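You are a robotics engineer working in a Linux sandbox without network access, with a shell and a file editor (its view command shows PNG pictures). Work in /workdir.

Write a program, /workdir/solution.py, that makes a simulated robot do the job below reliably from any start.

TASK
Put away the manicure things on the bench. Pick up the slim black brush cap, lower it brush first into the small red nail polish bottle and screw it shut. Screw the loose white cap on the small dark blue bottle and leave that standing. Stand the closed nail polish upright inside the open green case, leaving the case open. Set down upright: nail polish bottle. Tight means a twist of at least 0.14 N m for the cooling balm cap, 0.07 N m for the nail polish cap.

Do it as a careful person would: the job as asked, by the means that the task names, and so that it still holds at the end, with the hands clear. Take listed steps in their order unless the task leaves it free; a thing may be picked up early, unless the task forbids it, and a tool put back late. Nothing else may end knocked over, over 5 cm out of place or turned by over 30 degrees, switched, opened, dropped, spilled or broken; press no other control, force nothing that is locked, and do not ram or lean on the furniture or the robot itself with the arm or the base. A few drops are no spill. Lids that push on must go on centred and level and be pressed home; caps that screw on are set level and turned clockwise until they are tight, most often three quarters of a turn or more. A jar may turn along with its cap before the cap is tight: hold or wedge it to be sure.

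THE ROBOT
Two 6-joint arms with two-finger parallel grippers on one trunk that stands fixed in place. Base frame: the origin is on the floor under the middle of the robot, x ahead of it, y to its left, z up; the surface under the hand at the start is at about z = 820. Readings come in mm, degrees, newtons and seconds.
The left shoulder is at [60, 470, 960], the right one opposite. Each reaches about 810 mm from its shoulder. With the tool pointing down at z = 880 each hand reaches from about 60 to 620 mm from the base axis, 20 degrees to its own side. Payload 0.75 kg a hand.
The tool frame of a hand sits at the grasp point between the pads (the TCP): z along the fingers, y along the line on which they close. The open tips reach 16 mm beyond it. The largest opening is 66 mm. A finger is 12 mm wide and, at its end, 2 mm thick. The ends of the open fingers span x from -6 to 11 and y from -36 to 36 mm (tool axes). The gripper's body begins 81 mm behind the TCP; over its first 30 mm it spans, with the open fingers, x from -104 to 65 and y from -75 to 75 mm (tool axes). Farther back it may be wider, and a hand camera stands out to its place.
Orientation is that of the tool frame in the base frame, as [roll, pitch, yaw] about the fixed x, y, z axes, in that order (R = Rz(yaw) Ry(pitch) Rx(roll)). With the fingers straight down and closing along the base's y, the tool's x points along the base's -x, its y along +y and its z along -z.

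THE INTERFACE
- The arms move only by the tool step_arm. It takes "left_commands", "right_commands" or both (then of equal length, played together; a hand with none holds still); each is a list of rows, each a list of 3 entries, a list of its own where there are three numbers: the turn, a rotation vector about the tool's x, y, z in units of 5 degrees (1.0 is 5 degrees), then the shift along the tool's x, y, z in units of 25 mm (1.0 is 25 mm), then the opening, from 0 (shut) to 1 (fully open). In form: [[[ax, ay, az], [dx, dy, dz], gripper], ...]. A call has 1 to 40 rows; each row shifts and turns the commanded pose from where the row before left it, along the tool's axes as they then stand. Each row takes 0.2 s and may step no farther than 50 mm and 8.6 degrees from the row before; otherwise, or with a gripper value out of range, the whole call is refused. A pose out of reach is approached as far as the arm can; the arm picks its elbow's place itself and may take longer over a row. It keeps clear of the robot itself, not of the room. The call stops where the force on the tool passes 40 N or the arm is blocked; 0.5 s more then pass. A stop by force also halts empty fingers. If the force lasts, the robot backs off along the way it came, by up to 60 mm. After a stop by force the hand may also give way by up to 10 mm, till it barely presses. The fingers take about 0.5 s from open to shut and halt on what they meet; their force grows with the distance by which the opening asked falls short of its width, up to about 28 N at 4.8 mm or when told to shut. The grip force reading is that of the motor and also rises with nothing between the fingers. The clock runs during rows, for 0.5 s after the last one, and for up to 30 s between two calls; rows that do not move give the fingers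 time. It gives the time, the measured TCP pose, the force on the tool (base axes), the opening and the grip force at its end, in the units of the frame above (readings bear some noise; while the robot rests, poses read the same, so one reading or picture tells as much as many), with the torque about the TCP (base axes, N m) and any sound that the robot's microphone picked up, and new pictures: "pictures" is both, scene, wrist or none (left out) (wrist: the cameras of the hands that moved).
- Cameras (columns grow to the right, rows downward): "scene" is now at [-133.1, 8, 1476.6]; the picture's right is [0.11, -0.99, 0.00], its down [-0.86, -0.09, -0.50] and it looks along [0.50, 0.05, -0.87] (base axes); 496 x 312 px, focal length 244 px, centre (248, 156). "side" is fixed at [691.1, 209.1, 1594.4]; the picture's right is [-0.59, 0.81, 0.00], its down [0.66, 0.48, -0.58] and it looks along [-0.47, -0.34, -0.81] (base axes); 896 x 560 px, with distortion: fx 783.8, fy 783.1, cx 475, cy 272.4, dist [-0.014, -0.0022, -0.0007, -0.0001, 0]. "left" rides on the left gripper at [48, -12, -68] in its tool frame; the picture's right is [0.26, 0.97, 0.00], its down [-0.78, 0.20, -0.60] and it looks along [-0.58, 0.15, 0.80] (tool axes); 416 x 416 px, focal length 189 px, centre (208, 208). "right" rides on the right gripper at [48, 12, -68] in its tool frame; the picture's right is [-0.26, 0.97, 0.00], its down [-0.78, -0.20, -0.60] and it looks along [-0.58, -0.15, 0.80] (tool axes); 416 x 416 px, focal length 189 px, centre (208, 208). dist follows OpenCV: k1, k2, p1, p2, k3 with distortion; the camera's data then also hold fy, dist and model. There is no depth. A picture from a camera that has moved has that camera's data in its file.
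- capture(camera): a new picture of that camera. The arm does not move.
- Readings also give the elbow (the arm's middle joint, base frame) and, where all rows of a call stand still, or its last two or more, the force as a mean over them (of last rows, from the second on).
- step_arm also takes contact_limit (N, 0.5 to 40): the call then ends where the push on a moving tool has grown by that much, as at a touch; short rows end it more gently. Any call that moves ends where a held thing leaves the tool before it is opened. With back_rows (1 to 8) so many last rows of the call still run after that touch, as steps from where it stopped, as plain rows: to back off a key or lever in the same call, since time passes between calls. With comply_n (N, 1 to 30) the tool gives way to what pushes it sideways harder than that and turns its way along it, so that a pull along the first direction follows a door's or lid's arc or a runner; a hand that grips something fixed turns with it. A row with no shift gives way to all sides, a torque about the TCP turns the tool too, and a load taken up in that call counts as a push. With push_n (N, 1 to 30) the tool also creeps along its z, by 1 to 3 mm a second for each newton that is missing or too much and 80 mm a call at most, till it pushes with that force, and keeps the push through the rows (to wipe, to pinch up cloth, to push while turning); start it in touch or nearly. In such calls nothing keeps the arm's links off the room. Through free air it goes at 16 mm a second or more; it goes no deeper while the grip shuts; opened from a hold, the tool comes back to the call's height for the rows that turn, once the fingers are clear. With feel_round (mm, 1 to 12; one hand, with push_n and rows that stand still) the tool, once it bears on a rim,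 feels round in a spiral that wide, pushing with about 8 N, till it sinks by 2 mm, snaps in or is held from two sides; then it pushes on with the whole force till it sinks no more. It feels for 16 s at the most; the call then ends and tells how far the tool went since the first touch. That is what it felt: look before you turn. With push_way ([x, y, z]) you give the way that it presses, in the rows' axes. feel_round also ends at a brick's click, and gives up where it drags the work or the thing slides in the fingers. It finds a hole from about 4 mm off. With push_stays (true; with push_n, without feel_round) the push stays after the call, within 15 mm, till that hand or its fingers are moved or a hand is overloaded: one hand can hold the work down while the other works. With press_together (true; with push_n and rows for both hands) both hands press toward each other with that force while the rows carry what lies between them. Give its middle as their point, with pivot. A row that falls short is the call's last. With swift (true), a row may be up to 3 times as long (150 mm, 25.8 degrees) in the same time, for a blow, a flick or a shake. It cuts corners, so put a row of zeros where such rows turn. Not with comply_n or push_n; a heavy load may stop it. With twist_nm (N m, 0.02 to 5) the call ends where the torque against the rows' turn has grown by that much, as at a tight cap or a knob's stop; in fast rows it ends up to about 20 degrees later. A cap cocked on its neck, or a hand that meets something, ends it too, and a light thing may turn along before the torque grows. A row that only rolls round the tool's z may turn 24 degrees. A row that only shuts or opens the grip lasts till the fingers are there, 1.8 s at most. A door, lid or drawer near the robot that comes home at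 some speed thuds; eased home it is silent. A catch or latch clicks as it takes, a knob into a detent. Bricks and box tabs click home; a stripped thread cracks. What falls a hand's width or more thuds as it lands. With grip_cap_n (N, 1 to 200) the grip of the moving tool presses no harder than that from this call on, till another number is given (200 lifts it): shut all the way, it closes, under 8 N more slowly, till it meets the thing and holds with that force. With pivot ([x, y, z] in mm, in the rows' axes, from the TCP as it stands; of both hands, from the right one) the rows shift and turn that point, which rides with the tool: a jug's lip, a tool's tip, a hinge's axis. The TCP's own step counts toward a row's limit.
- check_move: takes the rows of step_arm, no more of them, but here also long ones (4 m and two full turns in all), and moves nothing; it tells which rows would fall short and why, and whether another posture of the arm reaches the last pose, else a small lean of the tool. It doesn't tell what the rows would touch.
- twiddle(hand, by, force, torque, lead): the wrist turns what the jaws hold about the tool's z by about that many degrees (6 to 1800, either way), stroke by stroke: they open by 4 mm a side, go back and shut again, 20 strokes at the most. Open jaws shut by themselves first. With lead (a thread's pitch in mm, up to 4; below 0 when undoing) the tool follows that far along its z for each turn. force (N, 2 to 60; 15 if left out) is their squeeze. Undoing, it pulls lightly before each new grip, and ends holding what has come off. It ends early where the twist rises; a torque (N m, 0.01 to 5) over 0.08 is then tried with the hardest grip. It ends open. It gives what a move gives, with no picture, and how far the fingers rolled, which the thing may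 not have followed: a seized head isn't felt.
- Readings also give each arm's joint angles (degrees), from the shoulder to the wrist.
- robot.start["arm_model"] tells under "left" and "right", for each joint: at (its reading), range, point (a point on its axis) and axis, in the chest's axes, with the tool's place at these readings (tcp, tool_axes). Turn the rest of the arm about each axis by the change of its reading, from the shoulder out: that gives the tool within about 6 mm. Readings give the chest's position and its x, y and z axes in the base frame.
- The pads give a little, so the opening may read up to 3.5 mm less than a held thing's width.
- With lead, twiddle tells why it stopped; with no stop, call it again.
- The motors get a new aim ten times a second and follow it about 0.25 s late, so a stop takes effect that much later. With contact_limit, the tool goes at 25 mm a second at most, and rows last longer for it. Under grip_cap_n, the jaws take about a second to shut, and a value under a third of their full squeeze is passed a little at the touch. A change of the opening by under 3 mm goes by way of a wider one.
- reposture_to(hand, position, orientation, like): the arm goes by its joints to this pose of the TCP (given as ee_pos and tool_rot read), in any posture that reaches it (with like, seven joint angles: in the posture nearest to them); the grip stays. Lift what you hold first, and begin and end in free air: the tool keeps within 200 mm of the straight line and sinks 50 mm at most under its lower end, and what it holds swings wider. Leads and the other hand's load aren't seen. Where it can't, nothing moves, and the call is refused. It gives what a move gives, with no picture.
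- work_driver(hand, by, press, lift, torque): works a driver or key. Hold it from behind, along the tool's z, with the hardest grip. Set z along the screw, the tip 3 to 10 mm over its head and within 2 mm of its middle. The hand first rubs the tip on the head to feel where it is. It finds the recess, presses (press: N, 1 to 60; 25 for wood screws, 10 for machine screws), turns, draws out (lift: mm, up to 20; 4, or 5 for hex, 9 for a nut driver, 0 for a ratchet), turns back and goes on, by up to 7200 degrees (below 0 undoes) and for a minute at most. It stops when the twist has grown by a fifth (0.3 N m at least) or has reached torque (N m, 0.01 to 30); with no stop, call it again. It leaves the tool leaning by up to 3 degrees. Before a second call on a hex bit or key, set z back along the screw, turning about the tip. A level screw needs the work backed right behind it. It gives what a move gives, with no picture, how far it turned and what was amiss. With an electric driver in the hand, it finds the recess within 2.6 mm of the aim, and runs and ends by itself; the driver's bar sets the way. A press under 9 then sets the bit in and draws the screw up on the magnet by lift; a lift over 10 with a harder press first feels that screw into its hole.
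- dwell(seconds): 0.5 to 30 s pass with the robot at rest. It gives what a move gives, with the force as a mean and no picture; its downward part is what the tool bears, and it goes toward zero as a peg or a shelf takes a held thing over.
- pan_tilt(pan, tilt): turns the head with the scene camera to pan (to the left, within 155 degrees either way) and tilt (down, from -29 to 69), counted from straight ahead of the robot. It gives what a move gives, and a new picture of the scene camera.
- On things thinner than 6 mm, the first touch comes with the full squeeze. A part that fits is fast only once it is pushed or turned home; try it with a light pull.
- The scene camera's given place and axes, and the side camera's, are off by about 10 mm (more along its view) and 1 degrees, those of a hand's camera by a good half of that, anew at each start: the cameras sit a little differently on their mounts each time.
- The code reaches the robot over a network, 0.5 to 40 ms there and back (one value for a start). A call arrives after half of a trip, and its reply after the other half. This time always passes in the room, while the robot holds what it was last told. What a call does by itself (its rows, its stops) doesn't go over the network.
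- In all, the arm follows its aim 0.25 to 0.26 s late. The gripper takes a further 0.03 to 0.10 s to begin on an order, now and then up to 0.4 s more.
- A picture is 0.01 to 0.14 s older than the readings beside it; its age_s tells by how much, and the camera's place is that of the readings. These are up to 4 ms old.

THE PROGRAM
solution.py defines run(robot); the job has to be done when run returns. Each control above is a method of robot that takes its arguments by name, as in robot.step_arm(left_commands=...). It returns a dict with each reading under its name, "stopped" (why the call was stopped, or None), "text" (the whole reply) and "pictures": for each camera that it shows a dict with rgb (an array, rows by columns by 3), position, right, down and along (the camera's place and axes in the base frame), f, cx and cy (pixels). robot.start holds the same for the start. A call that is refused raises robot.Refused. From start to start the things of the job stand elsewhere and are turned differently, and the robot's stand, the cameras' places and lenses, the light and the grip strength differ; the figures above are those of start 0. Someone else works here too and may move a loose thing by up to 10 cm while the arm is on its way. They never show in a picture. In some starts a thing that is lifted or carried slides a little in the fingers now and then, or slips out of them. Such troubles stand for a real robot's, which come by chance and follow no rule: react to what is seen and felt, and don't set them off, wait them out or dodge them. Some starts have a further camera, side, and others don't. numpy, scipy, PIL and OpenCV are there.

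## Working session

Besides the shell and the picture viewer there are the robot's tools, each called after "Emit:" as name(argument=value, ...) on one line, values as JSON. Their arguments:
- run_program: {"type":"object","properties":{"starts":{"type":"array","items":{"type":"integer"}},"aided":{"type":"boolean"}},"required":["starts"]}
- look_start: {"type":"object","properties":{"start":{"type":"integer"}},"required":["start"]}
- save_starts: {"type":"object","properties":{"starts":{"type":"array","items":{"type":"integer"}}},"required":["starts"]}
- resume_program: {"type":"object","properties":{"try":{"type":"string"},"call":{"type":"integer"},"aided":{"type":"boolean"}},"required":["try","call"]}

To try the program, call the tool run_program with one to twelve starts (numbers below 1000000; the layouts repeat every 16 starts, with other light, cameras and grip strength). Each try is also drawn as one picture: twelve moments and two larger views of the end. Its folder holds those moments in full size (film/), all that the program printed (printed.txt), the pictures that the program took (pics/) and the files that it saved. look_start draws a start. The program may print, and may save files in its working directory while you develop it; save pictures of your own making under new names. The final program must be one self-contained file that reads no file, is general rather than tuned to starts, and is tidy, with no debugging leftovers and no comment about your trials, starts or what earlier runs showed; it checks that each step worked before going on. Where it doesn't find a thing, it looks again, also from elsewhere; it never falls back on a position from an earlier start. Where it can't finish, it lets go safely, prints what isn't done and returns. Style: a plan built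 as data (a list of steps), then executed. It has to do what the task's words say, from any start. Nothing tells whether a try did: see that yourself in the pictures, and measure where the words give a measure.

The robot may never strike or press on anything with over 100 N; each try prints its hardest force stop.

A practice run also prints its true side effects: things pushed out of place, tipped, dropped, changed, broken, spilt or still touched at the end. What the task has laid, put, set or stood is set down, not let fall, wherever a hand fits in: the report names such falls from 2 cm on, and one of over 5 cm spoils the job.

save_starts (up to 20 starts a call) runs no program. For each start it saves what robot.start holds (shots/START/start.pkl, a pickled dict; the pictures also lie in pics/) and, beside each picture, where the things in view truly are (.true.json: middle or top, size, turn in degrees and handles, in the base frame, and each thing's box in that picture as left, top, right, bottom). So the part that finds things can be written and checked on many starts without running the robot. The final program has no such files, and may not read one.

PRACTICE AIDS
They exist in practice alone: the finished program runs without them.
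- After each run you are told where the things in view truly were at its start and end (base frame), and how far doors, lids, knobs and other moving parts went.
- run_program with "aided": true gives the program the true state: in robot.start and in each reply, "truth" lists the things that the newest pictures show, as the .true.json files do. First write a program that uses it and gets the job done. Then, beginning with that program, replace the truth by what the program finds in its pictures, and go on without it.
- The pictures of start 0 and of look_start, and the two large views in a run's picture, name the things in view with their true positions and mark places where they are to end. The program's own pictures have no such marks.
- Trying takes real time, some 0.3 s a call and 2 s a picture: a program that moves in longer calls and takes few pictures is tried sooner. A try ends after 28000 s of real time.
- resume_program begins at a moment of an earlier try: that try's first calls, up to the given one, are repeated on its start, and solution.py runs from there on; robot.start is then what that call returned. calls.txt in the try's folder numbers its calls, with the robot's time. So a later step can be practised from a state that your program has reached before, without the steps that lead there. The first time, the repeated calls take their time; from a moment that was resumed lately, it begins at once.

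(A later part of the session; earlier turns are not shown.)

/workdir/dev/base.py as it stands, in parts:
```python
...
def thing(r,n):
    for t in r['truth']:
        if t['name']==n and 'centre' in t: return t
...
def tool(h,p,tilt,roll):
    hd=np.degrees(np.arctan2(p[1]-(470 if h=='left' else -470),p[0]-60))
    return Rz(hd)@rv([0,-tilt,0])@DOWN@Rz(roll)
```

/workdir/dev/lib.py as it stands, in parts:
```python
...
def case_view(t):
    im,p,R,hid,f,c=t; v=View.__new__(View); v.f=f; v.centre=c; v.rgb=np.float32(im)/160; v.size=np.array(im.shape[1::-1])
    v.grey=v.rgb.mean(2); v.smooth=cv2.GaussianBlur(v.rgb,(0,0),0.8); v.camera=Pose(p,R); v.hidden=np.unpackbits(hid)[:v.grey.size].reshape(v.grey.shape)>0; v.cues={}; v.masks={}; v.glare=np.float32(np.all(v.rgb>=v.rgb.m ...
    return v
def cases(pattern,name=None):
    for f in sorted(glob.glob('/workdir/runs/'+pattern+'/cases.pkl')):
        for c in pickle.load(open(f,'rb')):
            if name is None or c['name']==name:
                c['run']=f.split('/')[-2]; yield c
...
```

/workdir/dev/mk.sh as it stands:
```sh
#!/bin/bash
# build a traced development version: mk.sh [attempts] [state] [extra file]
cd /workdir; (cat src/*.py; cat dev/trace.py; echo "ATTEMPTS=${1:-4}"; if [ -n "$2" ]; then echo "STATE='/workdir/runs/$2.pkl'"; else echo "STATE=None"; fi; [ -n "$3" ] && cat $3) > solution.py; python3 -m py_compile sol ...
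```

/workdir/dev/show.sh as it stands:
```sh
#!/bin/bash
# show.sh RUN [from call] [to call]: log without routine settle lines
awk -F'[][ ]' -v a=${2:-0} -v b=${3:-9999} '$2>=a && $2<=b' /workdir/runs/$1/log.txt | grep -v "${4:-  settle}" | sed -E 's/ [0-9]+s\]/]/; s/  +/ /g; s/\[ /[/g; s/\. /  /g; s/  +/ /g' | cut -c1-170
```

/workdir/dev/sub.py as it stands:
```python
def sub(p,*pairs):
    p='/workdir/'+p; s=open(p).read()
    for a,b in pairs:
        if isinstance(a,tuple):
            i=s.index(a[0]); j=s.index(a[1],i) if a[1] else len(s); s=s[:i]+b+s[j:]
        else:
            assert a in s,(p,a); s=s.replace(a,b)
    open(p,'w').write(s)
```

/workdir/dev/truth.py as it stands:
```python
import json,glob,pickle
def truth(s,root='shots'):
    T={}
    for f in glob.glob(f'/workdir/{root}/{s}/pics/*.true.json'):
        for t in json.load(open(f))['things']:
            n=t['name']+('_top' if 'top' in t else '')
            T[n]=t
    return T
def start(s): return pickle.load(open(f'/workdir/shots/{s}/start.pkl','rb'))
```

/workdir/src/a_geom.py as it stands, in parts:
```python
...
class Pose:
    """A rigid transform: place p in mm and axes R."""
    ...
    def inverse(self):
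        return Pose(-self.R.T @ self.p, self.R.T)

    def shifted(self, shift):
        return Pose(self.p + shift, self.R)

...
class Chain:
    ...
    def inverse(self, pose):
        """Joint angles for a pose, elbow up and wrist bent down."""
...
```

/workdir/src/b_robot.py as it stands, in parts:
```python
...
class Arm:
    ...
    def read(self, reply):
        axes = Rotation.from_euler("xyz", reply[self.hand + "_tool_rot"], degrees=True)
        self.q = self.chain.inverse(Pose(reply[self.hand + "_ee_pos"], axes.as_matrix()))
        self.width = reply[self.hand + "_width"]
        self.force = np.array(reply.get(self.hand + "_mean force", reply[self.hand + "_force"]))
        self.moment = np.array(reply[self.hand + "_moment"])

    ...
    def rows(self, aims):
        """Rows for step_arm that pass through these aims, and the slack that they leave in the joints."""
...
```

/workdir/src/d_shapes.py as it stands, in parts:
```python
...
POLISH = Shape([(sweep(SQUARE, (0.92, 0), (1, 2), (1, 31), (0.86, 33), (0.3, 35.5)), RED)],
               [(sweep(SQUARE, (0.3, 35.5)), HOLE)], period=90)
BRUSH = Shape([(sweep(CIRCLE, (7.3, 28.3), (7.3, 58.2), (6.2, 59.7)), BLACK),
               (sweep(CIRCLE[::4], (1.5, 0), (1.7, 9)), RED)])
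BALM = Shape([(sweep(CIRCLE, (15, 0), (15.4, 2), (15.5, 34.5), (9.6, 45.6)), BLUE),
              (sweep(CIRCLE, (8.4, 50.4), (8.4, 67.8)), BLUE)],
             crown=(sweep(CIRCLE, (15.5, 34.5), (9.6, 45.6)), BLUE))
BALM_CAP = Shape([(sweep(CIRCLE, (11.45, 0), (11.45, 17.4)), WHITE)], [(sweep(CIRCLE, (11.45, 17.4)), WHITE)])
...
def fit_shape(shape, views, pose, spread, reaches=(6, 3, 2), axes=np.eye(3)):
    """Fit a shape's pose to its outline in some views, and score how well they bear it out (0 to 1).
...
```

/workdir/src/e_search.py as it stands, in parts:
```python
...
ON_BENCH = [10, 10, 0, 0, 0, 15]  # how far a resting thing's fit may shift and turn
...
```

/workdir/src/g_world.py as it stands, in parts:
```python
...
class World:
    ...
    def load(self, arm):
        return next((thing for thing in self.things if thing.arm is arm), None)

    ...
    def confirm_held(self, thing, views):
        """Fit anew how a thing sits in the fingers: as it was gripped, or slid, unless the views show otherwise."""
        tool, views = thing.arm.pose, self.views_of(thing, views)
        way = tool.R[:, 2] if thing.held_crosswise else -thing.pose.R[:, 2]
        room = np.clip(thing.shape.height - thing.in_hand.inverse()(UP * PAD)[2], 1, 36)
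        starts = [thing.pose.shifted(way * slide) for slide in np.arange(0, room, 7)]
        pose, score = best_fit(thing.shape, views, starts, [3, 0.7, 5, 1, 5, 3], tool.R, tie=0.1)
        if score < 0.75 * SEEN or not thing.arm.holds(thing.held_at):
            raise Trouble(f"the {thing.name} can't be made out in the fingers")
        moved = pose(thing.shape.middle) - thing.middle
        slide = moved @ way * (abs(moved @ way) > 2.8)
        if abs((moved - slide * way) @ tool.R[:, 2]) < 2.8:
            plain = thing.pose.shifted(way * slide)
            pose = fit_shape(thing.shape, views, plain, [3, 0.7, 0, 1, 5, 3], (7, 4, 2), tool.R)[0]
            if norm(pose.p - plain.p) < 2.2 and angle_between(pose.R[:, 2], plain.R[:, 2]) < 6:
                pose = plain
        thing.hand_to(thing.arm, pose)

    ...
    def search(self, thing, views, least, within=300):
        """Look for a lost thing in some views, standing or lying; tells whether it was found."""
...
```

```bash
cd /workdir; dev/show.sh 024_start33 138 153 zzz; echo; dev/show.sh 024_start33 300 364 zzz; echo;  grep -h -B1 "  grip" runs/02[234]*/log.txt | grep -v "^--" | python3 -c "
import sys,re,numpy as np
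L=sys.stdin.read().split('\n'); out=[]
for a,b in zip(L,L[1:]):
    if 'settle' in a and 'grip' in b:
        f=lambda s:np.array(re.search(r'[lr] \[([^\]]*)\]',s).group(1).split(),float)
        w=float(re.search(r'w([\d.]+)',b).group(1))
        if w<32: out.append((w,*(f(b)-f(a))))
o=np.array(out)
for lo,hi in((10,16),(20,23),(23.5,29),(29,32)):
    m=o[(o[:,0]>lo)&(o[:,0]<hi)]; print(lo,len(m),np.sort(np.hypot(m[:,1],m[:,2])).round(1)[::3])
"
```

```text
[138] fit 0.87 blue bottle [427.1 67.8 0 ] tilt0.0 | err[0.1 1.1 -0.1] tilt0 yaw151.0 
[138] == (from 111) make room for the blue bottle
[138] plan white cap 0.81 left lean0 q6 -122 h11 0.3s
[139] travel l [387.1 -1.6 91.3] q6 -122 F[4 -5 6.] w40.8 off [1.2 -1.3 13.3] 0.1s
[140] fit 0.83 white cap [385.3 0.3 0 ] tilt0.0 | err[-0.7 0.7 -0.3] tilt0 yaw-90.0 
[141] settle l [385.2 -0.2 72.2] q6 -122 F[-8 14 -0.] w40.8 off [-0 -0.5 -5.8]
[143] settle l [384.5 0.3 26.1] q6 -122 F[6 -9 4.] w40.8 off [-0.7 -0 -0.9]
[149] settle l [385.5 0.3 18.3] q6 -122 F[-18 26 -1.] w40.8 off [0.2 -0 0.3]
[150] grip l [386.8 -0.2 18.3] q6 -122 F[-4 5 2.] w22.1
[151] settle l [386.1 0.5 42.3] q6 -122 F[-11 16 -6.] w22.1 off [-0.7 0.7 -3.9]
[153] travel l [428.1 65.1 104 ] q6 170 F[18 -21 1.] w22.1 off [0.3 -1.4 -4 ] 0.4s

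[300] settle l [427.5 63.7 112.1] q6 170 F[1 2 -1.] w22.1 off [-0.2 -0.1 -1.9]
[300] TROUBLE put the white cap on the blue bottle : the white cap does not find the neck
[300] == (from 219) put the white cap on the blue bottle
[301] travel r [290.2 -376.5 202.2] q6 -4 F[7 4 -2.] w65.8 off [0.2 3.5 2.2] 0.1s
[302] travel l [355.2 49.7 45.8] q6 28 F[3 -4 5.] w22.1 off [1.5 -1 -0.5] 0.2s
[303] fit 0.75 white cap [354.4 50.1 27.5] tilt3.9 inhand[0.1 -0.1 0.3] a4.0 w22.1 | err[-0.1 0.1 -0.8] tilt0 yaw60.0 
[304] settle l [355 50.1 25.2] q6 28 F[4 -5 5.] w22.1 off [-0.8 0.5 1 ]
[308] lower True foot -0.1 l [356.6 47.7 18.1] q6 28 F[3 -5 13.] w22.1
[309] grip l [357.2 47.7 15.6] q6 28 F[2 -4 9.] w40.8
[311] fit 0.84 white cap [356.4 48.1 0 ] tilt0.0 | err[0.3 0.4 -0.3] tilt0 yaw60.0 
[312] travel l [292.2 380.4 204.2] q6 1 F[11 -5 4.] w40.8 off [2.2 0.4 4.2] 0.0s
[327] search True 10 nail polish [314.8 -17.1 0 ] tilt0.0 | err[-0.2 0.3 0.8] tilt0 yaw-88.0
[327] search True 10 blue bottle [427.5 66.8 0 ] tilt0.0 | err[0.4 0.1 -0.1] tilt0 yaw151.0
[327] search True 10 white cap [356.2 47.8 0 ] tilt0.0 | err[0.2 0.1 -0.3] tilt0 yaw60.0
[327] search True 10 green case [362.2 170.4 0 ] tilt0.0 | err[0.2 0.7 0 ] tilt0 yaw77.0
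[327] == (from 300) find the things
[327] plan white cap 0.27 left lean0 q6 28 h11 0.3s
[328] travel r [288.9 -377.6 203 ] q6 -3 F[10 5 3.] w65.8 off [-1.1 2.4 3 ] 0.0s
[329] travel l [362.1 47.6 76.8] q6 27 F[3 -4 6.] w40.8 off [5.8 -0.2 -1.2] 0.0s
[330] fit 0.82 white cap [356.2 47.8 0 ] tilt0.0 | err[0.2 0.2 -0.3] tilt0 yaw60.0 
[331] settle l [357.9 48.3 72.1] q6 28 F[7 -8 5.] w40.8 off [1.6 0.5 -5.9]
[332] settle l [356.2 46.5 27.5] q6 28 F[3 -4 5.] w40.8 off [-0.1 -1.3 0.5]
[337] settle l [356 47.9 18.2] q6 28 F[-13 17 1.] w40.8 off [-0.2 0.1 0.2]
[338] grip l [356 47.7 18.5] q6 28 F[-11 15 -0.] w22.0
[340] settle l [357.3 46.5 48.7] q6 28 F[9 -14 -3.] w22.0 off [1.3 -1.2 2.2]
[341] travel l [428.5 66.4 112.6] q6 170 F[16 -17 4.] w21.4 off [1 -0.2 4.3] 0.3s
[342] fit 0.88 blue bottle [427.8 67 0 ] tilt0.0 | err[0.8 0.4 -0.1] tilt0 yaw151.0 
[343] travel r [261.6 32.2 67.4] q6 96 F[-0 1 5.] w65.8 off [5.3 0.3 -2.6] 0.1s
[345] fit 0.75 white cap [428.3 66.9 94.1] tilt0.6 inhand[-0.2 -0 0.5] a0.2 w21.4 | err[0.3 1.3 -0.2] tilt1 yaw-165.0 
[345] fit 0.85 blue bottle [427.7 67.1 0 ] tilt0.0 | err[0.7 0.5 -0.1] tilt0 yaw151.0 
[347] settle l [427.8 67.3 90.1] q6 170 F[14 -15 4.] w21.4 off [0.1 -0 -0.2]
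[349] fit 0.85 white cap [427.8 67.1 71.6] tilt0.9 inhand[-0.2 -0 0.5] a0.2 w21.4 | err[0.7 0.6 -0.7] tilt1 yaw-165.0 
[349] fit 0.91 blue bottle [427.7 66.7 0 ] tilt0.0 | err[0.7 0.1 -0.1] tilt0 yaw151.0 
[350] enter True (0, 0, 0) foot -4.5 l [428.1 67.1 81.8] q6 170 F[12 -12 4.] w21.4
[350] settle l [428.1 67.1 81.8] q6 170 F[12 -12 4.] w21.4 off [0.4 0.1 1 ]
[354] lower True foot -0.7 l [427.7 66 74.1] q6 170 F[14 -16 12.] w21.4
[356] == (from 327) put the white cap on the blue bottle
[357] travel r [258.2 30.2 63 ] q6 96 F[3 17 -4.] w65.8 off [1.9 -1.4 -7 ] 0.0s
[359] twist 336 l [426.7 60.6 71.4] q6 -165 F[4 -8 16.] w21.3 T 0.12
[362] settle l [425.6 61.8 86.4] q6 -166 F[-6 8 -8.] w21.3 off [-1.1 1.2 -5 ]
[364] thread True [0.27, 0.67]
[364] == (from 356) screw the white cap on
[364] meeting [359.3 -14.6 930.4] 0.2s

10 39 [0.  0.1 0.2 0.2 0.2 0.3 0.4 0.4 0.5 0.6 0.7 0.9 1.4]
20 24 [0.1 0.1 0.2 0.3 0.4 0.6 0.7 1.3]
23.5 22 [0.1 0.3 0.4 0.6 0.7 0.9 1.  1.7]
29 28 [0.1 0.3 0.4 0.4 0.5 0.7 0.8 1.4 1.8 1.9]
```

```bash
cd /workdir/dev; cat a26.py; cat > a32.py <<'EOF'
from lib import *
# in-hand error (tool x,y) relative to the bottle's, for several fit variants
SH={'white cap':(BALM_CAP,BALM,'blue bottle'),'brush cap':(BRUSH,POLISH,'nail polish')}
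for name in SH:
  sh,bs,bn=SH[name]; rows=[]
  for f in sorted(glob.glob('/workdir/runs/02[2-9]*/cases.pkl')):
    C=pickle.load(open(f,'rb')); seen=0; last=None
    for c,b in zip(C,C[1:]):
        if c['name']==name and c['tool'] and b['name']==bn and b['n']==c['n'] and c['truth'] and b['truth'] and not b['tool']:
            key=tuple(np.round(Pose(*c['tool']).inverse()(c['p']),1))
            if key==last and seen>=2: continue
            seen=seen+1 if key==last else 1; last=key
            V=[case_view(t) for t in c['views']]; T=Pose(*c['tool']); P=Pose(c['p'],c['R'])
            B=fit_shape(bs,[case_view(t) for t in b['views']],Pose(b['p'],b['R']),ON_BENCH)[0]
            eb=B(bs.middle)-b['truth']['centre']
            def err(Q): return ((Q(sh.middle)-c['truth']['centre']-eb*[1,1,0]-[0,0,c['z']-820])@T.R)
            out=[err(P)]
            if abs(out[0][2])>2.5: continue
            for vs,sp in ((V[:1],[3,.5,0,0,0,0]),(V,[3,.5,0,0,0,0]),(V,[3,.5,2,0,0,0]),(V,[3,.7,0,1,5,3]),(V,[2,.5,1,.5,1,0])):
                out.append(err(fit_shape(sh,vs,P,sp,(7,4,2),T.R)[0]))
            rows.append(np.array(out)[:,:2]); 
            if name=='white cap': print(f.split('/')[-2],c['n'],len(V),rows[-1][:,0].round(1),rows[-1][:,1].round(1))
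  r=np.array(rows); print(name,len(r)); print('mean x',r[...,0].mean(0),'sd',r[...,0].std(0),'max',abs(r[...,0]).max(0)); print('mean y',r[...,1].mean(0),'sd',r[...,1].std(0))
EOF
python3 a32.py
```

```text
from lib import *
import collections
name=sys.argv[1]; SH={'white cap':(BALM_CAP,BALM,'blue bottle'),'brush cap':(BRUSH,POLISH,'nail polish')}[name]
res=collections.defaultdict(list)
for f in sorted(glob.glob('/workdir/runs/0[12]*/cases.pkl')):
    C=pickle.load(open(f,'rb')); ih=None; first=None
    for k,c in enumerate(C):
        if c['name']==SH[2] and not c['tool'] and not c['stage'] and ih is None: first=c
        if c['name']!=name or not c['truth']: continue
        if not c['tool']: ih=None; continue
        T=Pose(*c['tool']); P=Pose(c['p'],c['R'])
        if ih is None: ih=T.inverse()@P
        b=C[k+1] if k+1<len(C) else None
        if not b or b['name']!=SH[2] or b['n']!=c['n']: continue
        V=[case_view(t) for t in c['views']]; P0=T@ih
        if abs((P0(SH[0].middle)-c['truth']['centre']-c['off'])[2])>2.5: print('slid',f.split('/')[-2],c['n']); continue
        def berr(b): 
            bp,_=best_fit(SH[1],[case_view(t) for t in b['views']],[Pose(b['p'],b['R'])],ON_BENCH); return bp(SH[1].middle)-b['truth']['centre']-b['off']
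        eb=berr(b); e1=berr(first); low=P.p[2]-c['z']<SH[1].height+9
        res['bottle',low].append(np.r_[eb@T.R,0,0]); res['bottle1',low].append(np.r_[e1@T.R,0,0])
        for key,sp,VV in (('prior',None,V),('free',[3,.7,0,1,5,3],V),('xy',[3,.7,0,0,0,0],V),('xy1',[3,.7,0,0,0,0],V[:1]),('free1',[3,.7,0,1,5,3],V[:1])):
            p,s=fit_shape(SH[0],VV,P0,sp,(7,4,2),T.R) if sp else (P0,0)
            e=p(SH[0].middle)-c['truth']['centre']-c['off']; tl=turn_of(swing(P0.R[:,2],p.R[:,2]))@T.R
            res[key,low].append(np.r_[e@T.R,tl[1],s])
            res[key+'-b',low].append(np.r_[(e-eb)@T.R,tl[1],s])
for k in sorted(res):
    v=np.array(res[k]); print(k,len(v),'mean',v.mean(0),'sd',v.std(0),'max',abs(v[:,:2]).max(0))
022_start10 166 2 [-0.4 -0.4 -0.4 -0.3 -0.4 -0.3] [0.4 0.5 0.5 0.5 0.5 0.5]
022_start11 139 2 [0.6 0.2 0.2 0.8 0.3 0.8] [ 0.1 -0.2 -0.2  0.1 -0.2 -0. ]
022_start11 150 2 [-0.1  0.   0.   0.4  0.1  0.4] [-0.3 -0.4 -0.4 -0.3 -0.4 -0.3]
022_start12 149 2 [ 0.1 -0.5 -0.5  0.1 -0.5  0.1] [-0.   0.   0.  -0.1  0.  -0.1]
022_start12 153 2 [-0.6 -0.6 -0.6  0.1 -0.6  0. ] [ 0.1  0.1  0.1 -0.   0.1 -0. ]
022_start13 179 2 [ 0.1 -0.5 -0.5 -0.  -0.4 -0.1] [-0.8 -0.9 -0.9 -0.9 -0.9 -0.8]
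022_start13 184 2 [-0.1 -0.  -0.   0.2 -0.   0.3] [-0.8 -0.9 -0.9 -0.9 -0.9 -0.9]
022_start14 137 2 [-0.9 -1.3 -1.3 -0.8 -1.2 -0.8] [-0.5 -0.4 -0.4 -0.5 -0.5 -0.6]
022_start14 148 2 [-1.1 -0.9 -0.9 -0.5 -0.9 -0.6] [0.4 0.5 0.5 0.4 0.5 0.4]
022_start15 143 2 [-0.6 -1.6 -1.6 -1.1 -1.5 -1. ] [0.4 0.3 0.3 0.4 0.3 0.4]
022_start15 152 2 [-1.9 -1.8 -1.8 -1.2 -1.7 -1.2] [-0.9 -0.9 -0.9 -0.9 -0.9 -0.8]
022_start8 153 2 [-0.6 -1.6 -1.6  0.1 -1.5 -0.1] [ 0.2 -0.  -0.   0.3  0.   0.2]
022_start8 157 2 [-1.4 -1.4 -1.4 -0.5 -1.6 -0.3] [0.1 0.2 0.2 0.3 0.  0.3]
022_start9 145 2 [0.9 0.5 0.5 0.8 0.5 0.8] [-0.1  0.1  0.1 -0.   0.  -0. ]
022_start9 149 2 [-0.7 -0.7 -0.7 -0.1 -0.7 -0.1] [ 0.1 -0.1 -0.1 -0.2 -0.1 -0.2]
023_start16 169 2 [-0.8 -0.4 -0.4 -0.9 -0.4 -0.8] [-1.  -0.9 -0.9 -1.  -0.9 -1. ]
023_start16 172 2 [-0.5  0.1  0.1 -0.3  0.  -0.4] [-1.2 -1.2 -1.2 -1.2 -1.2 -1.2]
023_start21 142 2 [-0.9 -1.7 -1.7 -0.5 -1.5 -0.3] [-0.7 -1.1 -1.1 -1.  -1.1 -1. ]
023_start21 153 2 [-0.7 -1.3 -1.3  0.  -1.1 -0.2] [-0.5 -0.8 -0.8 -0.7 -0.8 -0.7]
023_start23 142 2 [ 0.3 -0.4 -0.4 -0.9 -0.3 -0.7] [0.1 0.  0.  0.1 0.  0.1]
023_start23 147 2 [-0.1 -0.8 -0.8 -1.2 -0.8 -1.2] [0.7 0.6 0.6 0.7 0.6 0.7]
023_start31 153 2 [-0.5 -1.1 -1.1 -0.8 -1.  -0.9] [-0.9 -0.9 -0.9 -0.9 -0.9 -0.8]
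023_start31 164 2 [-1.  -1.5 -1.5 -1.  -1.5 -1.3] [-0.7 -0.7 -0.7 -0.6 -0.6 -0.6]
024_start33 157 2 [-1.2  0.6  0.6  0.7  0.6  0.7] [-0.3 -0.3 -0.3 -0.3 -0.3 -0.3]
024_start33 168 2 [-1.6  0.1  0.1  0.4  0.2  0.5] [ 0.1  0.   0.  -0.   0.  -0. ]
024_start33 345 2 [-0.9 -1.3 -1.3 -1.  -1.2 -1. ] [-0.   0.2  0.2  0.   0.1  0. ]
024_start33 349 2 [-0.5 -1.  -1.  -0.4 -0.9 -0.4] [-0.3 -0.3 -0.3 -0.4 -0.3 -0.4]
024_start34 176 2 [-0.5 -0.5 -0.5  0.  -0.5 -0.4] [-0.   0.1  0.1  0.2  0.   0.1]
024_start34 180 2 [-1.5 -1.4 -1.4 -1.  -1.5 -1.2] [0.3 0.5 0.5 0.5 0.4 0.4]
024_start39 183 2 [ 0.1 -0.4 -0.4 -0.5 -0.4 -0.6] [0.7 0.7 0.7 0.6 0.7 0.6]
024_start39 189 2 [-0.2 -0.7 -0.7 -0.8 -0.7 -0.9] [0.2 0.2 0.2 0.2 0.2 0.2]
024_start47 171 2 [-0.2 -0.2 -0.2 -0.7 -0.  -0.6] [-0.   0.   0.  -0.   0.2  0.1]
024_start47 175 2 [-1.  -0.9 -0.9 -1.6 -0.9 -1.5] [-0.3 -0.2 -0.2 -0.4 -0.1 -0.3]
white cap 33
mean x [-0.55 -0.7  -0.7  -0.38 -0.66 -0.4 ] sd [0.62 0.64 0.64 0.62 0.64 0.61] max [1.87 1.77 1.77 1.57 1.75 1.45]
mean y [-0.17 -0.2  -0.2  -0.19 -0.19 -0.18] sd [0.5  0.53 0.53 0.52 0.51 0.5 ]
brush cap 39
mean x [0.7  0.56 0.54 0.41 0.41 0.43] sd [0.62 0.68 0.67 0.51 0.6  0.53] max [1.73 2.44 2.3  1.47 1.75 1.49]
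mean y [-0.06  0.02  0.02 -0.01 -0.06 -0.03] sd [0.45 0.5  0.5  0.45 0.47 0.44]
```

```bash
cd /workdir; dev/show.sh 024_start39 0 75 | head -40; echo; dev/show.sh 024_start33 393 440 | head -30
```

```text
[24] search True 16 nail polish [422.1 -96.9 0 ] tilt0.0 | err[6.1 -0.9 3.1] tilt0 yaw-74.0
[24] search True 16 blue bottle [375 119.8 0 ] tilt0.0 | err[6 -1.2 2.3] tilt0 yaw98.0
[24] search True 16 brush cap [405.4 -151.1 0 ] tilt0.0 | err[5.4 -1.1 2.2] tilt0 yaw-90.0
[24] search True 16 white cap [345.8 49 0 ] tilt0.0 | err[5.8 -1 2.1] tilt0 yaw-90.0
[24] search True 16 green case [399.2 252.8 0 ] tilt0.0 | err[6.2 -1.2 2.4] tilt0 yaw38.0
[24] z 822.4 [6 -1.1 2.4] 5s
[24] == (from 0) look over the bench
[24] plan nail polish 0.09 right lean0 q6 120 h16 0.6s
[25] travel l [290.4 380.3 200.3] q6 1 F[11 -5 3.] w66.0 off [0.4 0.3 0.3] 0.0s
[26] travel r [423.3 -98.1 81.6] q6 120 F[4 4 6.] w44.3 off [1.2 -1.2 -1.4] 0.0s
[27] search True 1 nail polish [468.5 -137.7 0 ] tilt0.0 | err[-1.5 -0.6 0.8] tilt0 yaw-64.0
[27] fit 0.00 nail polish [468.5 -137.7 0 ] tilt0.0 | err[-1.5 -0.6 0.8] tilt0 yaw-64.0 FAIL
[27] TROUBLE make room for the nail polish : the nail polish is not as it was
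[27] == (from 24) make room for the nail polish
[27] plan nail polish 0.53 right lean24 q6 -147 h16 0.5s
[29] travel r [440.8 -146.2 78.7] q6 -147 F[3 3 6.] w44.3 off [-2.1 0.9 1.5] 0.1s
[30] search True 1 nail polish [484 -149.9 0 ] tilt0.0 | err[-0 -0.9 0.8] tilt0 yaw-65.0
[30] fit 0.06 nail polish [484 -149.9 0 ] tilt0.0 | err[-0 -0.9 0.8] tilt0 yaw-65.0 FAIL
[30] TROUBLE make room for the nail polish : the nail polish is not as it was
[30] == (from 27) make room for the nail polish
[31] travel r [291.9 -380.2 199.6] q6 -1 F[11 5 4.] w44.3 off [1.9 -0.2 -0.4] 0.1s
[46] search True 10 nail polish [483.9 -149.1 0 ] tilt0.0 | err[-0.1 -0.1 0.8] tilt0 yaw-65.0
[46] search True 10 blue bottle [374.9 119.7 0 ] tilt0.0 | err[-0.1 -0.2 -0.1] tilt0 yaw98.0
[46] search True 10 brush cap [405.6 -151.2 0 ] tilt0.0 | err[-0.4 -0.2 -0.1] tilt0 yaw-90.0
[46] search True 10 white cap [345.7 49 0 ] tilt0.0 | err[-0.3 0.1 -0.3] tilt0 yaw-90.0
[46] search True 10 green case [399.1 252.8 0 ] tilt0.0 | err[0.1 -0.1 0 ] tilt0 yaw38.0
[46] == (from 30) find the things
[46] plan nail polish 3.28 right lean0 q6 14 h16 0.5s
[47] travel l [292 377.1 198.8] q6 1 F[11 -6 3.] w66.0 off [2 -2.9 -1.2] 0.0s
[48] travel r [488 -148.1 94.4] q6 14 F[10 7 5.] w44.3 off [4.1 1 11.4] 0.1s
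[49] fit 0.94 nail polish [483.9 -149.6 0 ] tilt0.0 | err[-0.1 -0.6 0.8] tilt0 yaw-65.0 
[59] grip r [484.8 -150.1 21.5] q6 10 F[12 9 7.] w27.8
[62] travel r [426.1 -71.5 62.1] q6 17 F[4 5 6.] w27.8 off [0.6 -1.9 12.6] 0.1s
[63] fit 0.99 nail polish [426.1 -71.5 40.6] tilt1.5 inhand[0.6 0 -1.5] a0.5 w27.8 | err[-0.3 -0.7 0.3] tilt2 yaw-62.0 
[69] lower True foot -0.3 r [425.5 -69.2 21.2] q6 17 F[-2 -2 9.] w27.8
[70] grip r [425.7 -68.7 20.6] q6 17 F[9 10 2.] w43.6
[72] fit 0.95 nail polish [425 -69.2 0 ] tilt0.0 | err[-0 -0.2 0.8] tilt0 yaw-62.0 
[72] == (from 46) make room for the nail polish
[72] plan brush cap 0.08 right lean0 q6 -3 h45 0.2s
[73] travel r [404.9 -148.2 121.1] q6 -2 F[4 5 6.] w32.7 off [-0.7 3 9.1] 0.0s

[393] == (from 364) tighten the white cap
[394] travel r [287.2 -380.9 200.5] q6 -4 F[10 5 3.] w48.5 off [-2.8 -0.9 0.5] 0.1s
[395] travel l [437.1 71.3 101.9] q6 -71 F[-19 20 -6.] w21.4 off [1.5 0.9 2.7] 0.1s
[396] fit 0.93 blue bottle [438.8 73 30.8] tilt3.7 inhand[-1.8 0.2 0.3] a3.9 w21.4 | err[0.5 1.5 -0.4] tilt1 yaw-176.0 
[404] lower True foot -0.3 l [433.8 68.6 70.8] q6 -71 F[15 -14 12.] w21.4
[405] grip l [432.2 67.9 66.5] q6 -71 F[9 -9 6.] w40.8
[407] search False 1 blue bottle [434.7 67.4 0 ] tilt0.0 | err[-0.3 0.8 -0.1] tilt0 yaw-176.0
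[407] fit 0.66 blue bottle [434.7 67.4 0 ] tilt0.0 | err[-0.3 0.8 -0.1] tilt0 yaw-176.0 
[407] plan blue bottle 0.16 left lean12 q6 5 h64 0.9s
[408] travel l [425 77.8 131.9] q6 5 F[16 -18 2.] w40.8 off [0.1 0.5 2.3] 0.0s
[409] fit 0.76 blue bottle [434.7 66.9 0 ] tilt0.0 | err[-0.3 0.2 -0.1] tilt0 yaw-176.0 
[422] grip l [434 68.4 68.3] q6 5 F[3 -3 4.] w21.7
[425] travel l [461 44.5 106.1] q6 4 F[-18 17 -5.] w21.7 off [1 0.7 9.7] 0.0s
[426] fit 0.86 blue bottle [463.4 42.3 37.8] tilt1.4 inhand[-0.7 -0 -2.4] a11.7 w21.7 | err[0.8 0.2 -0.3] tilt1 yaw-177.0 
[431] lower True foot 0.0 l [459.5 43.5 68.3] q6 4 F[9 -10 10.] w21.7
[432] grip l [459 43.5 67 ] q6 4 F[1 -1 5.] w40.7
[434] search False 1 blue bottle [461.2 41.5 0 ] tilt0.0 | err[0.2 -0.1 -0.1] tilt0 yaw-177.0
[434] fit 0.67 blue bottle [461.2 41.5 0 ] tilt0.0 | err[0.2 -0.1 -0.1] tilt0 yaw-177.0 
[434] == (from 393) leave the blue bottle standing in its place
[434] plan nail polish 0.13 left lean0 q6 -7 h53 1.0s
[435] travel l [316.2 -18.5 128.4] q6 -7 F[9 -17 5.] w32.5 off [1.3 -1.4 8.4] 0.0s
[436] fit 0.79 nail polish [315.1 -17.8 0 ] tilt0.0 | err[0.1 -0.5 0.8] tilt0 yaw-88.0 
[440] grip l [315.3 -17.7 58.6] q6 -15 F[3 -5 7.] w13.7
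```

```bash
cd /workdir/dev; python3 - <<'EOF'
from sub import sub
sub('src/g_world.py',("""                pose = plain
""","""                aside = fit_shape(thing.shape, views, plain, [3, 0.5, 2, 0, 0, 0], (7, 4, 2), tool.R)[0].p - plain.p
                pose = plain.shifted(tool.R[:, 0] * np.clip(aside @ tool.R[:, 0], -2, 2))
"""))
EOF
cd ..; dev/mk.sh 8
```

```text
(no output)
```

Emit:
run_program(starts=[35,36,37,38,40,41], aided=true)

```text
start 35: the program ran to its end; ended at 371 s after 260 calls; force stops 0; side effects: none; picture: runs/025_start35/film.png
truly, at the start (base frame, mm): nail polish bottle middle [456.0, 37.0, 837.0], turned 172.0 degrees; cooling balm bottle middle [394.0, -43.0, 854.0], turned 140.0 degrees; travel soap case top [362.0, 250.0, 823.0], turned -97.0 degrees; nail polish cap middle [400.0, -200.0, 850.0], turned -90.0 degrees; travel soap case lid middle [414.0, 244.0, 887.0], turned to 120.0 degrees (shut 0.0, open 140.0); hand soap pump middle [554.0, 250.0, 975.0], slid to -0.0 (shut 0.0, open 12.0); travel soap case middle [362.0, 250.0, 838.0], turned -97.0 degrees; cooling balm cap middle [340.0, 0.0, 829.0], turned -90.0 degrees; lipstick cap middle [540.0, -270.0, 871.0], turned -90.0 degrees; mouthwash cap middle [555.0, 370.0, 982.0], turned -90.0 degrees; lipstick middle [540.0, -270.0, 853.0], turned -90.0 degrees; makeup sponge middle [555.0, -200.0, 834.0]; hand soap bottle middle [565.0, 250.0, 886.0], turned -90.0 degrees; mouthwash bottle middle [555.0, 370.0, 904.0], turned -90.0 degrees; wax pot middle [590.0, -72.0, 864.0], turned -110.0 degrees; face cream lid middle [680.0, -220.0, 866.0], turned -90.0 degrees
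truly, at the end (base frame, mm): nail polish bottle middle [362.0, 250.0, 841.0], turned -118.0 degrees; cooling balm bottle middle [396.0, -40.0, 854.0], turned -110.0 degrees; travel soap case top [363.0, 250.0, 823.0], turned -97.0 degrees; nail polish cap middle [362.0, 250.0, 862.0], turned -59.0 degrees; travel soap case lid middle [414.0, 244.0, 887.0], turned to 120.1 degrees (shut 0.0, open 140.0); travel soap case middle [363.0, 250.0, 838.0], turned -97.0 degrees; mouthwash cap middle [555.0, 370.0, 982.0], turned -90.0 degrees; mouthwash bottle middle [555.0, 370.0, 904.0], turned -90.0 degrees; hand soap pump middle [554.0, 250.0, 975.0], slid to -0.0 (shut 0.0, open 12.0); towel tongs middle [522.0, -455.0, 828.0], turned -90.0 degrees; lipstick cap middle [540.0, -270.0, 871.0], turned -90.0 degrees; lipstick middle [540.0, -270.0, 853.0], turned -90.0 degrees; sprung arm of the tongs middle [549.0, -470.0, 828.0], turned to 12.0 degrees (shut 0.0, open 12.0); hand soap bottle middle [565.0, 250.0, 886.0], turned -90.0 degrees; toothbrush middle [525.0, 534.0, 827.0], turned -86.0 degrees; makeup sponge middle [555.0, -200.0, 834.0]
truly, parts that move: travel soap case lid turns from 0 (shut) to 140 (open) degrees: 120 at the start, 120 to 120.1 on the way, 120.1 at the end; hand soap pump slides from 0 (shut) to 12 (open) mm: -0 at the start, -0 to -0 on the way, -0 at the end; sprung arm of the tongs turns from 0 (shut) to 12 (open) degrees: 12 at the start, 12 to 12 on the way, 12 at the end; toothbrush key slides from 0 (shut) to 3 (open) mm: -0 at the start, -0 to -0 on the way, -0 at the end; middle bench drawer slides from 0 (shut) to 400 (open) mm: 0 at the start, 0 to 0 on the way, 0 at the end; wax warmer dial turns from 0 (shut) to 180 (open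) degrees: 0 at the start, 0 to 0 on the way, 0 at the end; right bench drawer slides from 0 (shut) to 400 (open) mm: 0 at the start, 0 to 0 on the way, 0 at the end
The job is done.

start 36: the program ran to its end; ended at 372 s after 268 calls; force stops 0; side effects: none; picture: runs/025_start36/film.png
truly, at the start (base frame, mm): nail polish bottle middle [462.0, -155.0, 837.0], turned 57.0 degrees; cooling balm bottle middle [391.0, -80.0, 854.0], turned 12.0 degrees; travel soap case top [395.0, 282.0, 823.0], turned -165.0 degrees; travel soap case lid middle [408.0, 232.0, 887.0], turned to 120.0 degrees (shut 0.0, open 140.0); nail polish cap middle [450.0, -200.0, 850.0], turned -90.0 degrees; cooling balm cap middle [390.0, 0.0, 829.0], turned -90.0 degrees; travel soap case middle [395.0, 282.0, 838.0], turned -165.0 degrees; hand soap pump middle [604.0, 250.0, 975.0], slid to -0.0 (shut 0.0, open 12.0); lipstick cap middle [590.0, -270.0, 871.0], turned -90.0 degrees; hand soap bottle middle [615.0, 250.0, 886.0], turned -90.0 degrees; lipstick middle [590.0, -270.0, 853.0], turned -90.0 degrees; makeup sponge middle [605.0, -200.0, 834.0]; mouthwash cap middle [605.0, 370.0, 982.0], turned -90.0 degrees; mouthwash bottle middle [605.0, 370.0, 904.0], turned -90.0 degrees; wax pot middle [640.0, -72.0, 864.0], turned -110.0 degrees; middle bench drawer middle [510.0, 149.0, 669.0], slid to 0.0 (shut 0.0, open 400.0)
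truly, at the end (base frame, mm): nail polish bottle middle [396.0, 284.0, 841.0], turned -39.0 degrees; cooling balm bottle middle [387.0, -78.0, 854.0], turned 137.0 degrees; travel soap case top [396.0, 282.0, 823.0], turned -165.0 degrees; nail polish cap middle [396.0, 284.0, 862.0], turned -22.0 degrees; travel soap case lid middle [409.0, 232.0, 887.0], turned to 120.1 degrees (shut 0.0, open 140.0); travel soap case middle [396.0, 282.0, 838.0], turned -165.0 degrees; mouthwash cap middle [605.0, 370.0, 982.0], turned -90.0 degrees; mouthwash bottle middle [605.0, 370.0, 904.0], turned -90.0 degrees; hand soap pump middle [604.0, 250.0, 975.0], slid to -0.0 (shut 0.0, open 12.0); towel tongs middle [572.0, -455.0, 828.0], turned -90.0 degrees; cooling balm cap middle [387.0, -78.0, 882.0], turned -175.0 degrees; lipstick cap middle [590.0, -270.0, 871.0], turned -90.0 degrees; lipstick middle [590.0, -270.0, 853.0], turned -90.0 degrees; sprung arm of the tongs middle [599.0, -470.0, 828.0], turned to 12.0 degrees (shut 0.0, open 12.0); toothbrush middle [575.0, 534.0, 827.0], turned -86.0 degrees; hand soap bottle middle [615.0, 250.0, 886.0], turned -90.0 degrees
truly, parts that move: travel soap case lid turns from 0 (shut) to 140 (open) degrees: 120 at the start, 120 to 120.1 on the way, 120.1 at the end; hand soap pump slides from 0 (shut) to 12 (open) mm: -0 at the start, -0 to -0 on the way, -0 at the end; middle bench drawer slides from 0 (shut) to 400 (open) mm: 0 at the start, 0 to 0 on the way, 0 at the end; sprung arm of the tongs turns from 0 (shut) to 12 (open) degrees: 12 at the start, 12 to 12 on the way, 12 at the end; right bench drawer slides from 0 (shut) to 400 (open) mm: 0 at the start, 0 to 0 on the way, 0 at the end; toothbrush key slides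 from 0 (shut) to 3 (open) mm: -0 at the start, -0 to -0 on the way, -0 at the end; wax warmer dial turns from 0 (shut) to 180 (open) degrees: 0 at the start, 0 to 0 on the way, 0 at the end
The job is done.

start 37: the program ran to its end; ended at 361 s after 266 calls; force stops 0; side effects: none; picture: runs/025_start37/film.png
truly, at the start (base frame, mm): nail polish bottle middle [347.0, -192.0, 837.0], turned -17.0 degrees; cooling balm bottle middle [415.0, -32.0, 854.0], turned -173.0 degrees; travel soap case top [433.0, 166.0, 823.0], turned -99.0 degrees; nail polish cap middle [400.0, -200.0, 850.0], turned -90.0 degrees; travel soap case lid middle [484.0, 158.0, 887.0], turned to 120.0 degrees (shut 0.0, open 140.0); cooling balm cap middle [340.0, 0.0, 829.0], turned -90.0 degrees; travel soap case middle [433.0, 166.0, 838.0], turned -99.0 degrees; hand soap pump middle [554.0, 250.0, 975.0], slid to -0.0 (shut 0.0, open 12.0); lipstick cap middle [540.0, -270.0, 871.0], turned -90.0 degrees; hand soap bottle middle [565.0, 250.0, 886.0], turned -90.0 degrees; makeup sponge middle [555.0, -200.0, 834.0]; lipstick middle [540.0, -270.0, 853.0], turned -90.0 degrees; mouthwash cap middle [555.0, 370.0, 982.0], turned -90.0 degrees; wax pot middle [590.0, -72.0, 864.0], turned -110.0 degrees; gel nail tip middle [640.0, 117.0, 849.0], turned -90.0 degrees; gel nail tip middle [640.0, 136.0, 849.0], turned -90.0 degrees
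truly, at the end (base frame, mm): nail polish bottle middle [432.0, 165.0, 841.0], turned 86.0 degrees; cooling balm bottle middle [405.0, -41.0, 854.0], turned 45.0 degrees; travel soap case top [433.0, 166.0, 823.0], turned -99.0 degrees; mouthwash cap middle [555.0, 370.0, 982.0], turned -90.0 degrees; mouthwash bottle middle [555.0, 370.0, 904.0], turned -90.0 degrees; hand soap pump middle [554.0, 250.0, 975.0], slid to -0.0 (shut 0.0, open 12.0); nail polish cap middle [432.0, 165.0, 862.0], turned -2.0 degrees; towel tongs middle [522.0, -455.0, 828.0], turned -90.0 degrees; travel soap case middle [433.0, 166.0, 838.0], turned -99.0 degrees; lipstick cap middle [540.0, -270.0, 871.0], turned -90.0 degrees; travel soap case lid middle [485.0, 157.0, 887.0], turned to 120.1 degrees (shut 0.0, open 140.0); hand soap bottle middle [565.0, 250.0, 886.0], turned -90.0 degrees; lipstick middle [540.0, -270.0, 853.0], turned -90.0 degrees; toothbrush middle [525.0, 534.0, 827.0], turned -86.0 degrees; sprung arm of the tongs middle [549.0, -470.0, 828.0], turned to 12.0 degrees (shut 0.0, open 12.0); makeup sponge middle [555.0, -200.0, 834.0]
truly, parts that move: travel soap case lid turns from 0 (shut) to 140 (open) degrees: 120 at the start, 120 to 120.1 on the way, 120.1 at the end; hand soap pump slides from 0 (shut) to 12 (open) mm: -0 at the start, -0 to -0 on the way, -0 at the end; sprung arm of the tongs turns from 0 (shut) to 12 (open) degrees: 12 at the start, 12 to 12 on the way, 12 at the end; toothbrush key slides from 0 (shut) to 3 (open) mm: -0 at the start, -0 to -0 on the way, -0 at the end; right bench drawer slides from 0 (shut) to 400 (open) mm: 0 at the start, 0 to 0 on the way, 0 at the end; middle bench drawer slides from 0 (shut) to 400 (open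) mm: 0 at the start, 0 to 0 on the way, 0 at the end; wax warmer dial turns from 0 (shut) to 180 (open) degrees: 0 at the start, 0 to 0 on the way, 0 at the end
The job is done.

start 38: the program ran to its end; ended at 412 s after 322 calls; force stops 0; side effects: none; picture: runs/025_start38/film.png
truly, at the start (base frame, mm): nail polish bottle middle [339.0, -17.0, 837.0], turned 13.0 degrees; cooling balm bottle middle [538.0, 101.0, 854.0], turned 39.0 degrees; travel soap case top [376.0, 307.0, 823.0], turned -49.0 degrees; nail polish cap middle [400.0, -150.0, 850.0], turned -90.0 degrees; cooling balm cap middle [340.0, 50.0, 829.0], turned -90.0 degrees; travel soap case lid middle [415.0, 341.0, 887.0], turned to 120.0 degrees (shut 0.0, open 140.0); lipstick cap middle [540.0, -220.0, 871.0], turned -90.0 degrees; makeup sponge middle [555.0, -150.0, 834.0]; hand soap pump middle [554.0, 300.0, 975.0], slid to -0.0 (shut 0.0, open 12.0); travel soap case middle [376.0, 307.0, 838.0], turned -49.0 degrees; lipstick middle [540.0, -220.0, 853.0], turned -90.0 degrees; wax pot middle [590.0, -22.0, 864.0], turned -110.0 degrees; mouthwash cap middle [555.0, 420.0, 982.0], turned -90.0 degrees; hand soap bottle middle [565.0, 300.0, 886.0], turned -90.0 degrees; face cream lid middle [680.0, -170.0, 866.0], turned -90.0 degrees; face cream jar middle [680.0, -170.0, 844.0], turned -90.0 degrees
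truly, at the end (base frame, mm): nail polish bottle middle [374.0, 306.0, 841.0], turned 85.0 degrees; cooling balm bottle middle [539.0, 101.0, 854.0], turned 47.0 degrees; travel soap case top [376.0, 307.0, 823.0], turned -49.0 degrees; nail polish cap middle [374.0, 306.0, 862.0], turned -34.0 degrees; travel soap case lid middle [415.0, 341.0, 887.0], turned to 120.1 degrees (shut 0.0, open 140.0); travel soap case middle [376.0, 307.0, 838.0], turned -49.0 degrees; mouthwash cap middle [555.0, 420.0, 982.0], turned -90.0 degrees; hand soap pump middle [554.0, 300.0, 975.0], slid to -0.0 (shut 0.0, open 12.0); mouthwash bottle middle [555.0, 420.0, 904.0], turned -90.0 degrees; towel tongs middle [522.0, -405.0, 828.0], turned -90.0 degrees; hand soap bottle middle [565.0, 300.0, 886.0], turned -90.0 degrees; sprung arm of the tongs middle [549.0, -420.0, 828.0], turned to 12.0 degrees (shut 0.0, open 12.0); lipstick cap middle [540.0, -220.0, 871.0], turned -90.0 degrees; lipstick middle [540.0, -220.0, 853.0], turned -90.0 degrees; toothbrush middle [525.0, 584.0, 827.0], turned -86.0 degrees; cooling balm cap middle [539.0, 101.0, 882.0], turned 69.0 degrees
truly, parts that move: travel soap case lid turns from 0 (shut) to 140 (open) degrees: 120 at the start, 120 to 120.1 on the way, 120.1 at the end; hand soap pump slides from 0 (shut) to 12 (open) mm: -0 at the start, -0 to -0 on the way, -0 at the end; sprung arm of the tongs turns from 0 (shut) to 12 (open) degrees: 12 at the start, 12 to 12 on the way, 12 at the end; right bench drawer slides from 0 (shut) to 400 (open) mm: 0 at the start, 0 to 0 on the way, 0 at the end; toothbrush key slides from 0 (shut) to 3 (open) mm: -0 at the start, -0 to -0 on the way, -0 at the end; middle bench drawer slides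 from 0 (shut) to 400 (open) mm: 0 at the start, 0 to 0 on the way, 0 at the end; wax warmer dial turns from 0 (shut) to 180 (open) degrees: 0 at the start, 0 to 0 on the way, 0 at the end; nail lamp key slides from 0 (shut) to 3 (open) mm: -0 at the start, -0 to -0 on the way, -0 at the end
The job is done.

start 40: the program ran to its end; ended at 466 s after 386 calls; force stops 0; side effects: none; picture: runs/025_start40/film.png
truly, at the start (base frame, mm): nail polish bottle middle [448.0, -132.0, 837.0], turned -64.0 degrees; cooling balm bottle middle [385.0, -86.0, 854.0], turned -59.0 degrees; travel soap case top [372.0, 301.0, 823.0], turned -117.0 degrees; cooling balm cap middle [340.0, 0.0, 829.0], turned -90.0 degrees; nail polish cap middle [400.0, -200.0, 850.0], turned -90.0 degrees; travel soap case lid middle [418.0, 277.0, 887.0], turned to 120.0 degrees (shut 0.0, open 140.0); travel soap case middle [372.0, 301.0, 838.0], turned -117.0 degrees; hand soap pump middle [554.0, 250.0, 975.0], slid to -0.0 (shut 0.0, open 12.0); lipstick cap middle [540.0, -270.0, 871.0], turned -90.0 degrees; hand soap bottle middle [565.0, 250.0, 886.0], turned -90.0 degrees; makeup sponge middle [555.0, -200.0, 834.0]; lipstick middle [540.0, -270.0, 853.0], turned -90.0 degrees; mouthwash cap middle [555.0, 370.0, 982.0], turned -90.0 degrees; wax pot middle [590.0, -72.0, 864.0], turned -110.0 degrees; mouthwash bottle middle [555.0, 370.0, 904.0], turned -90.0 degrees; gel nail tip middle [640.0, 117.0, 849.0], turned -90.0 degrees
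truly, at the end (base frame, mm): nail polish bottle middle [370.0, 301.0, 841.0], turned -73.0 degrees; cooling balm bottle middle [389.0, -86.0, 854.0], turned 55.0 degrees; travel soap case top [372.0, 301.0, 823.0], turned -117.0 degrees; nail polish cap middle [370.0, 301.0, 862.0], turned -44.0 degrees; travel soap case lid middle [419.0, 277.0, 887.0], turned to 120.1 degrees (shut 0.0, open 140.0); travel soap case middle [372.0, 301.0, 838.0], turned -117.0 degrees; mouthwash cap middle [555.0, 370.0, 982.0], turned -90.0 degrees; mouthwash bottle middle [555.0, 370.0, 904.0], turned -90.0 degrees; hand soap pump middle [554.0, 250.0, 975.0], slid to -0.0 (shut 0.0, open 12.0); towel tongs middle [522.0, -455.0, 828.0], turned -90.0 degrees; lipstick cap middle [540.0, -270.0, 871.0], turned -90.0 degrees; lipstick middle [540.0, -270.0, 853.0], turned -90.0 degrees; sprung arm of the tongs middle [548.0, -470.0, 828.0], turned to 12.0 degrees (shut 0.0, open 12.0); cooling balm cap middle [389.0, -86.0, 882.0], turned 26.0 degrees; hand soap bottle middle [565.0, 250.0, 886.0], turned -90.0 degrees; toothbrush middle [525.0, 534.0, 827.0], turned -86.0 degrees
truly, parts that move: travel soap case lid turns from 0 (shut) to 140 (open) degrees: 120 at the start, 120 to 120.1 on the way, 120.1 at the end; hand soap pump slides from 0 (shut) to 12 (open) mm: -0 at the start, -0 to -0 on the way, -0 at the end; sprung arm of the tongs turns from 0 (shut) to 12 (open) degrees: 12 at the start, 12 to 12 on the way, 12 at the end; toothbrush key slides from 0 (shut) to 3 (open) mm: -0 at the start, -0 to -0 on the way, -0 at the end; wax warmer dial turns from 0 (shut) to 180 (open) degrees: 0 at the start, 0 to 0 on the way, 0 at the end; right bench drawer slides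 from 0 (shut) to 400 (open) mm: 0 at the start, 0 to 0 on the way, 0 at the end; middle bench drawer slides from 0 (shut) to 400 (open) mm: 0 at the start, 0 to 0 on the way, 0 at the end
Could not put the white cap on the blue bottle: the white cap does not find the neck.
The job is done.

start 41: the program ran to its end; ended at 370 s after 273 calls; force stops 0; side effects: none; picture: runs/025_start41/film.png
truly, at the start (base frame, mm): nail polish bottle middle [354.0, -38.0, 837.0], turned -63.0 degrees; cooling balm bottle middle [521.0, 130.0, 854.0], turned 171.0 degrees; travel soap case top [368.0, 236.0, 823.0], turned 113.0 degrees; travel soap case lid middle [320.0, 215.0, 887.0], turned to 120.0 degrees (shut 0.0, open 140.0); travel soap case middle [368.0, 236.0, 838.0], turned 113.0 degrees; cooling balm cap middle [340.0, 50.0, 829.0], turned -90.0 degrees; nail polish cap middle [400.0, -150.0, 850.0], turned -90.0 degrees; hand soap pump middle [554.0, 300.0, 975.0], slid to -0.0 (shut 0.0, open 12.0); hand soap bottle middle [565.0, 300.0, 886.0], turned -90.0 degrees; mouthwash cap middle [555.0, 420.0, 982.0], turned -90.0 degrees; lipstick cap middle [540.0, -220.0, 871.0], turned -90.0 degrees; gel nail tip middle [640.0, 167.0, 849.0], turned -90.0 degrees; wax pot middle [590.0, -22.0, 864.0], turned -110.0 degrees; gel nail tip middle [640.0, 186.0, 849.0], turned -90.0 degrees; gel nail tip middle [640.0, 205.0, 849.0], turned -90.0 degrees; gel nail tip middle [640.0, 224.0, 849.0], turned -90.0 degrees
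truly, at the end (base frame, mm): nail polish bottle middle [373.0, 236.0, 841.0], turned -26.0 degrees; cooling balm bottle middle [521.0, 128.0, 854.0], turned -50.0 degrees; travel soap case top [369.0, 236.0, 823.0], turned 113.0 degrees; travel soap case lid middle [321.0, 215.0, 887.0], turned to 120.1 degrees (shut 0.0, open 140.0); nail polish cap middle [373.0, 236.0, 862.0], turned -52.0 degrees; travel soap case middle [369.0, 236.0, 838.0], turned 113.0 degrees; mouthwash cap middle [555.0, 420.0, 982.0], turned -90.0 degrees; hand soap pump middle [554.0, 300.0, 975.0], slid to -0.0 (shut 0.0, open 12.0); mouthwash bottle middle [555.0, 420.0, 904.0], turned -90.0 degrees; towel tongs middle [522.0, -405.0, 828.0], turned -90.0 degrees; hand soap bottle middle [565.0, 300.0, 886.0], turned -90.0 degrees; sprung arm of the tongs middle [549.0, -420.0, 828.0], turned to 12.0 degrees (shut 0.0, open 12.0); lipstick cap middle [540.0, -220.0, 871.0], turned -90.0 degrees; lipstick middle [540.0, -220.0, 853.0], turned -90.0 degrees; toothbrush middle [525.0, 584.0, 827.0], turned -86.0 degrees; cooling balm cap middle [521.0, 128.0, 882.0], turned -25.0 degrees
truly, parts that move: travel soap case lid turns from 0 (shut) to 140 (open) degrees: 120 at the start, 120 to 120.1 on the way, 120.1 at the end; hand soap pump slides from 0 (shut) to 12 (open) mm: -0 at the start, -0 to -0 on the way, -0 at the end; sprung arm of the tongs turns from 0 (shut) to 12 (open) degrees: 12 at the start, 12 to 12 on the way, 12 at the end; toothbrush key slides from 0 (shut) to 3 (open) mm: -0 at the start, -0 to -0 on the way, -0 at the end; right bench drawer slides from 0 (shut) to 400 (open) mm: 0 at the start, 0 to 0 on the way, 0 at the end; middle bench drawer slides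 from 0 (shut) to 400 (open) mm: 0 at the start, 0 to 0 on the way, 0 at the end; wax warmer dial turns from 0 (shut) to 180 (open) degrees: 0 at the start, 0 to 0 on the way, 0 at the end
The job is done.
```

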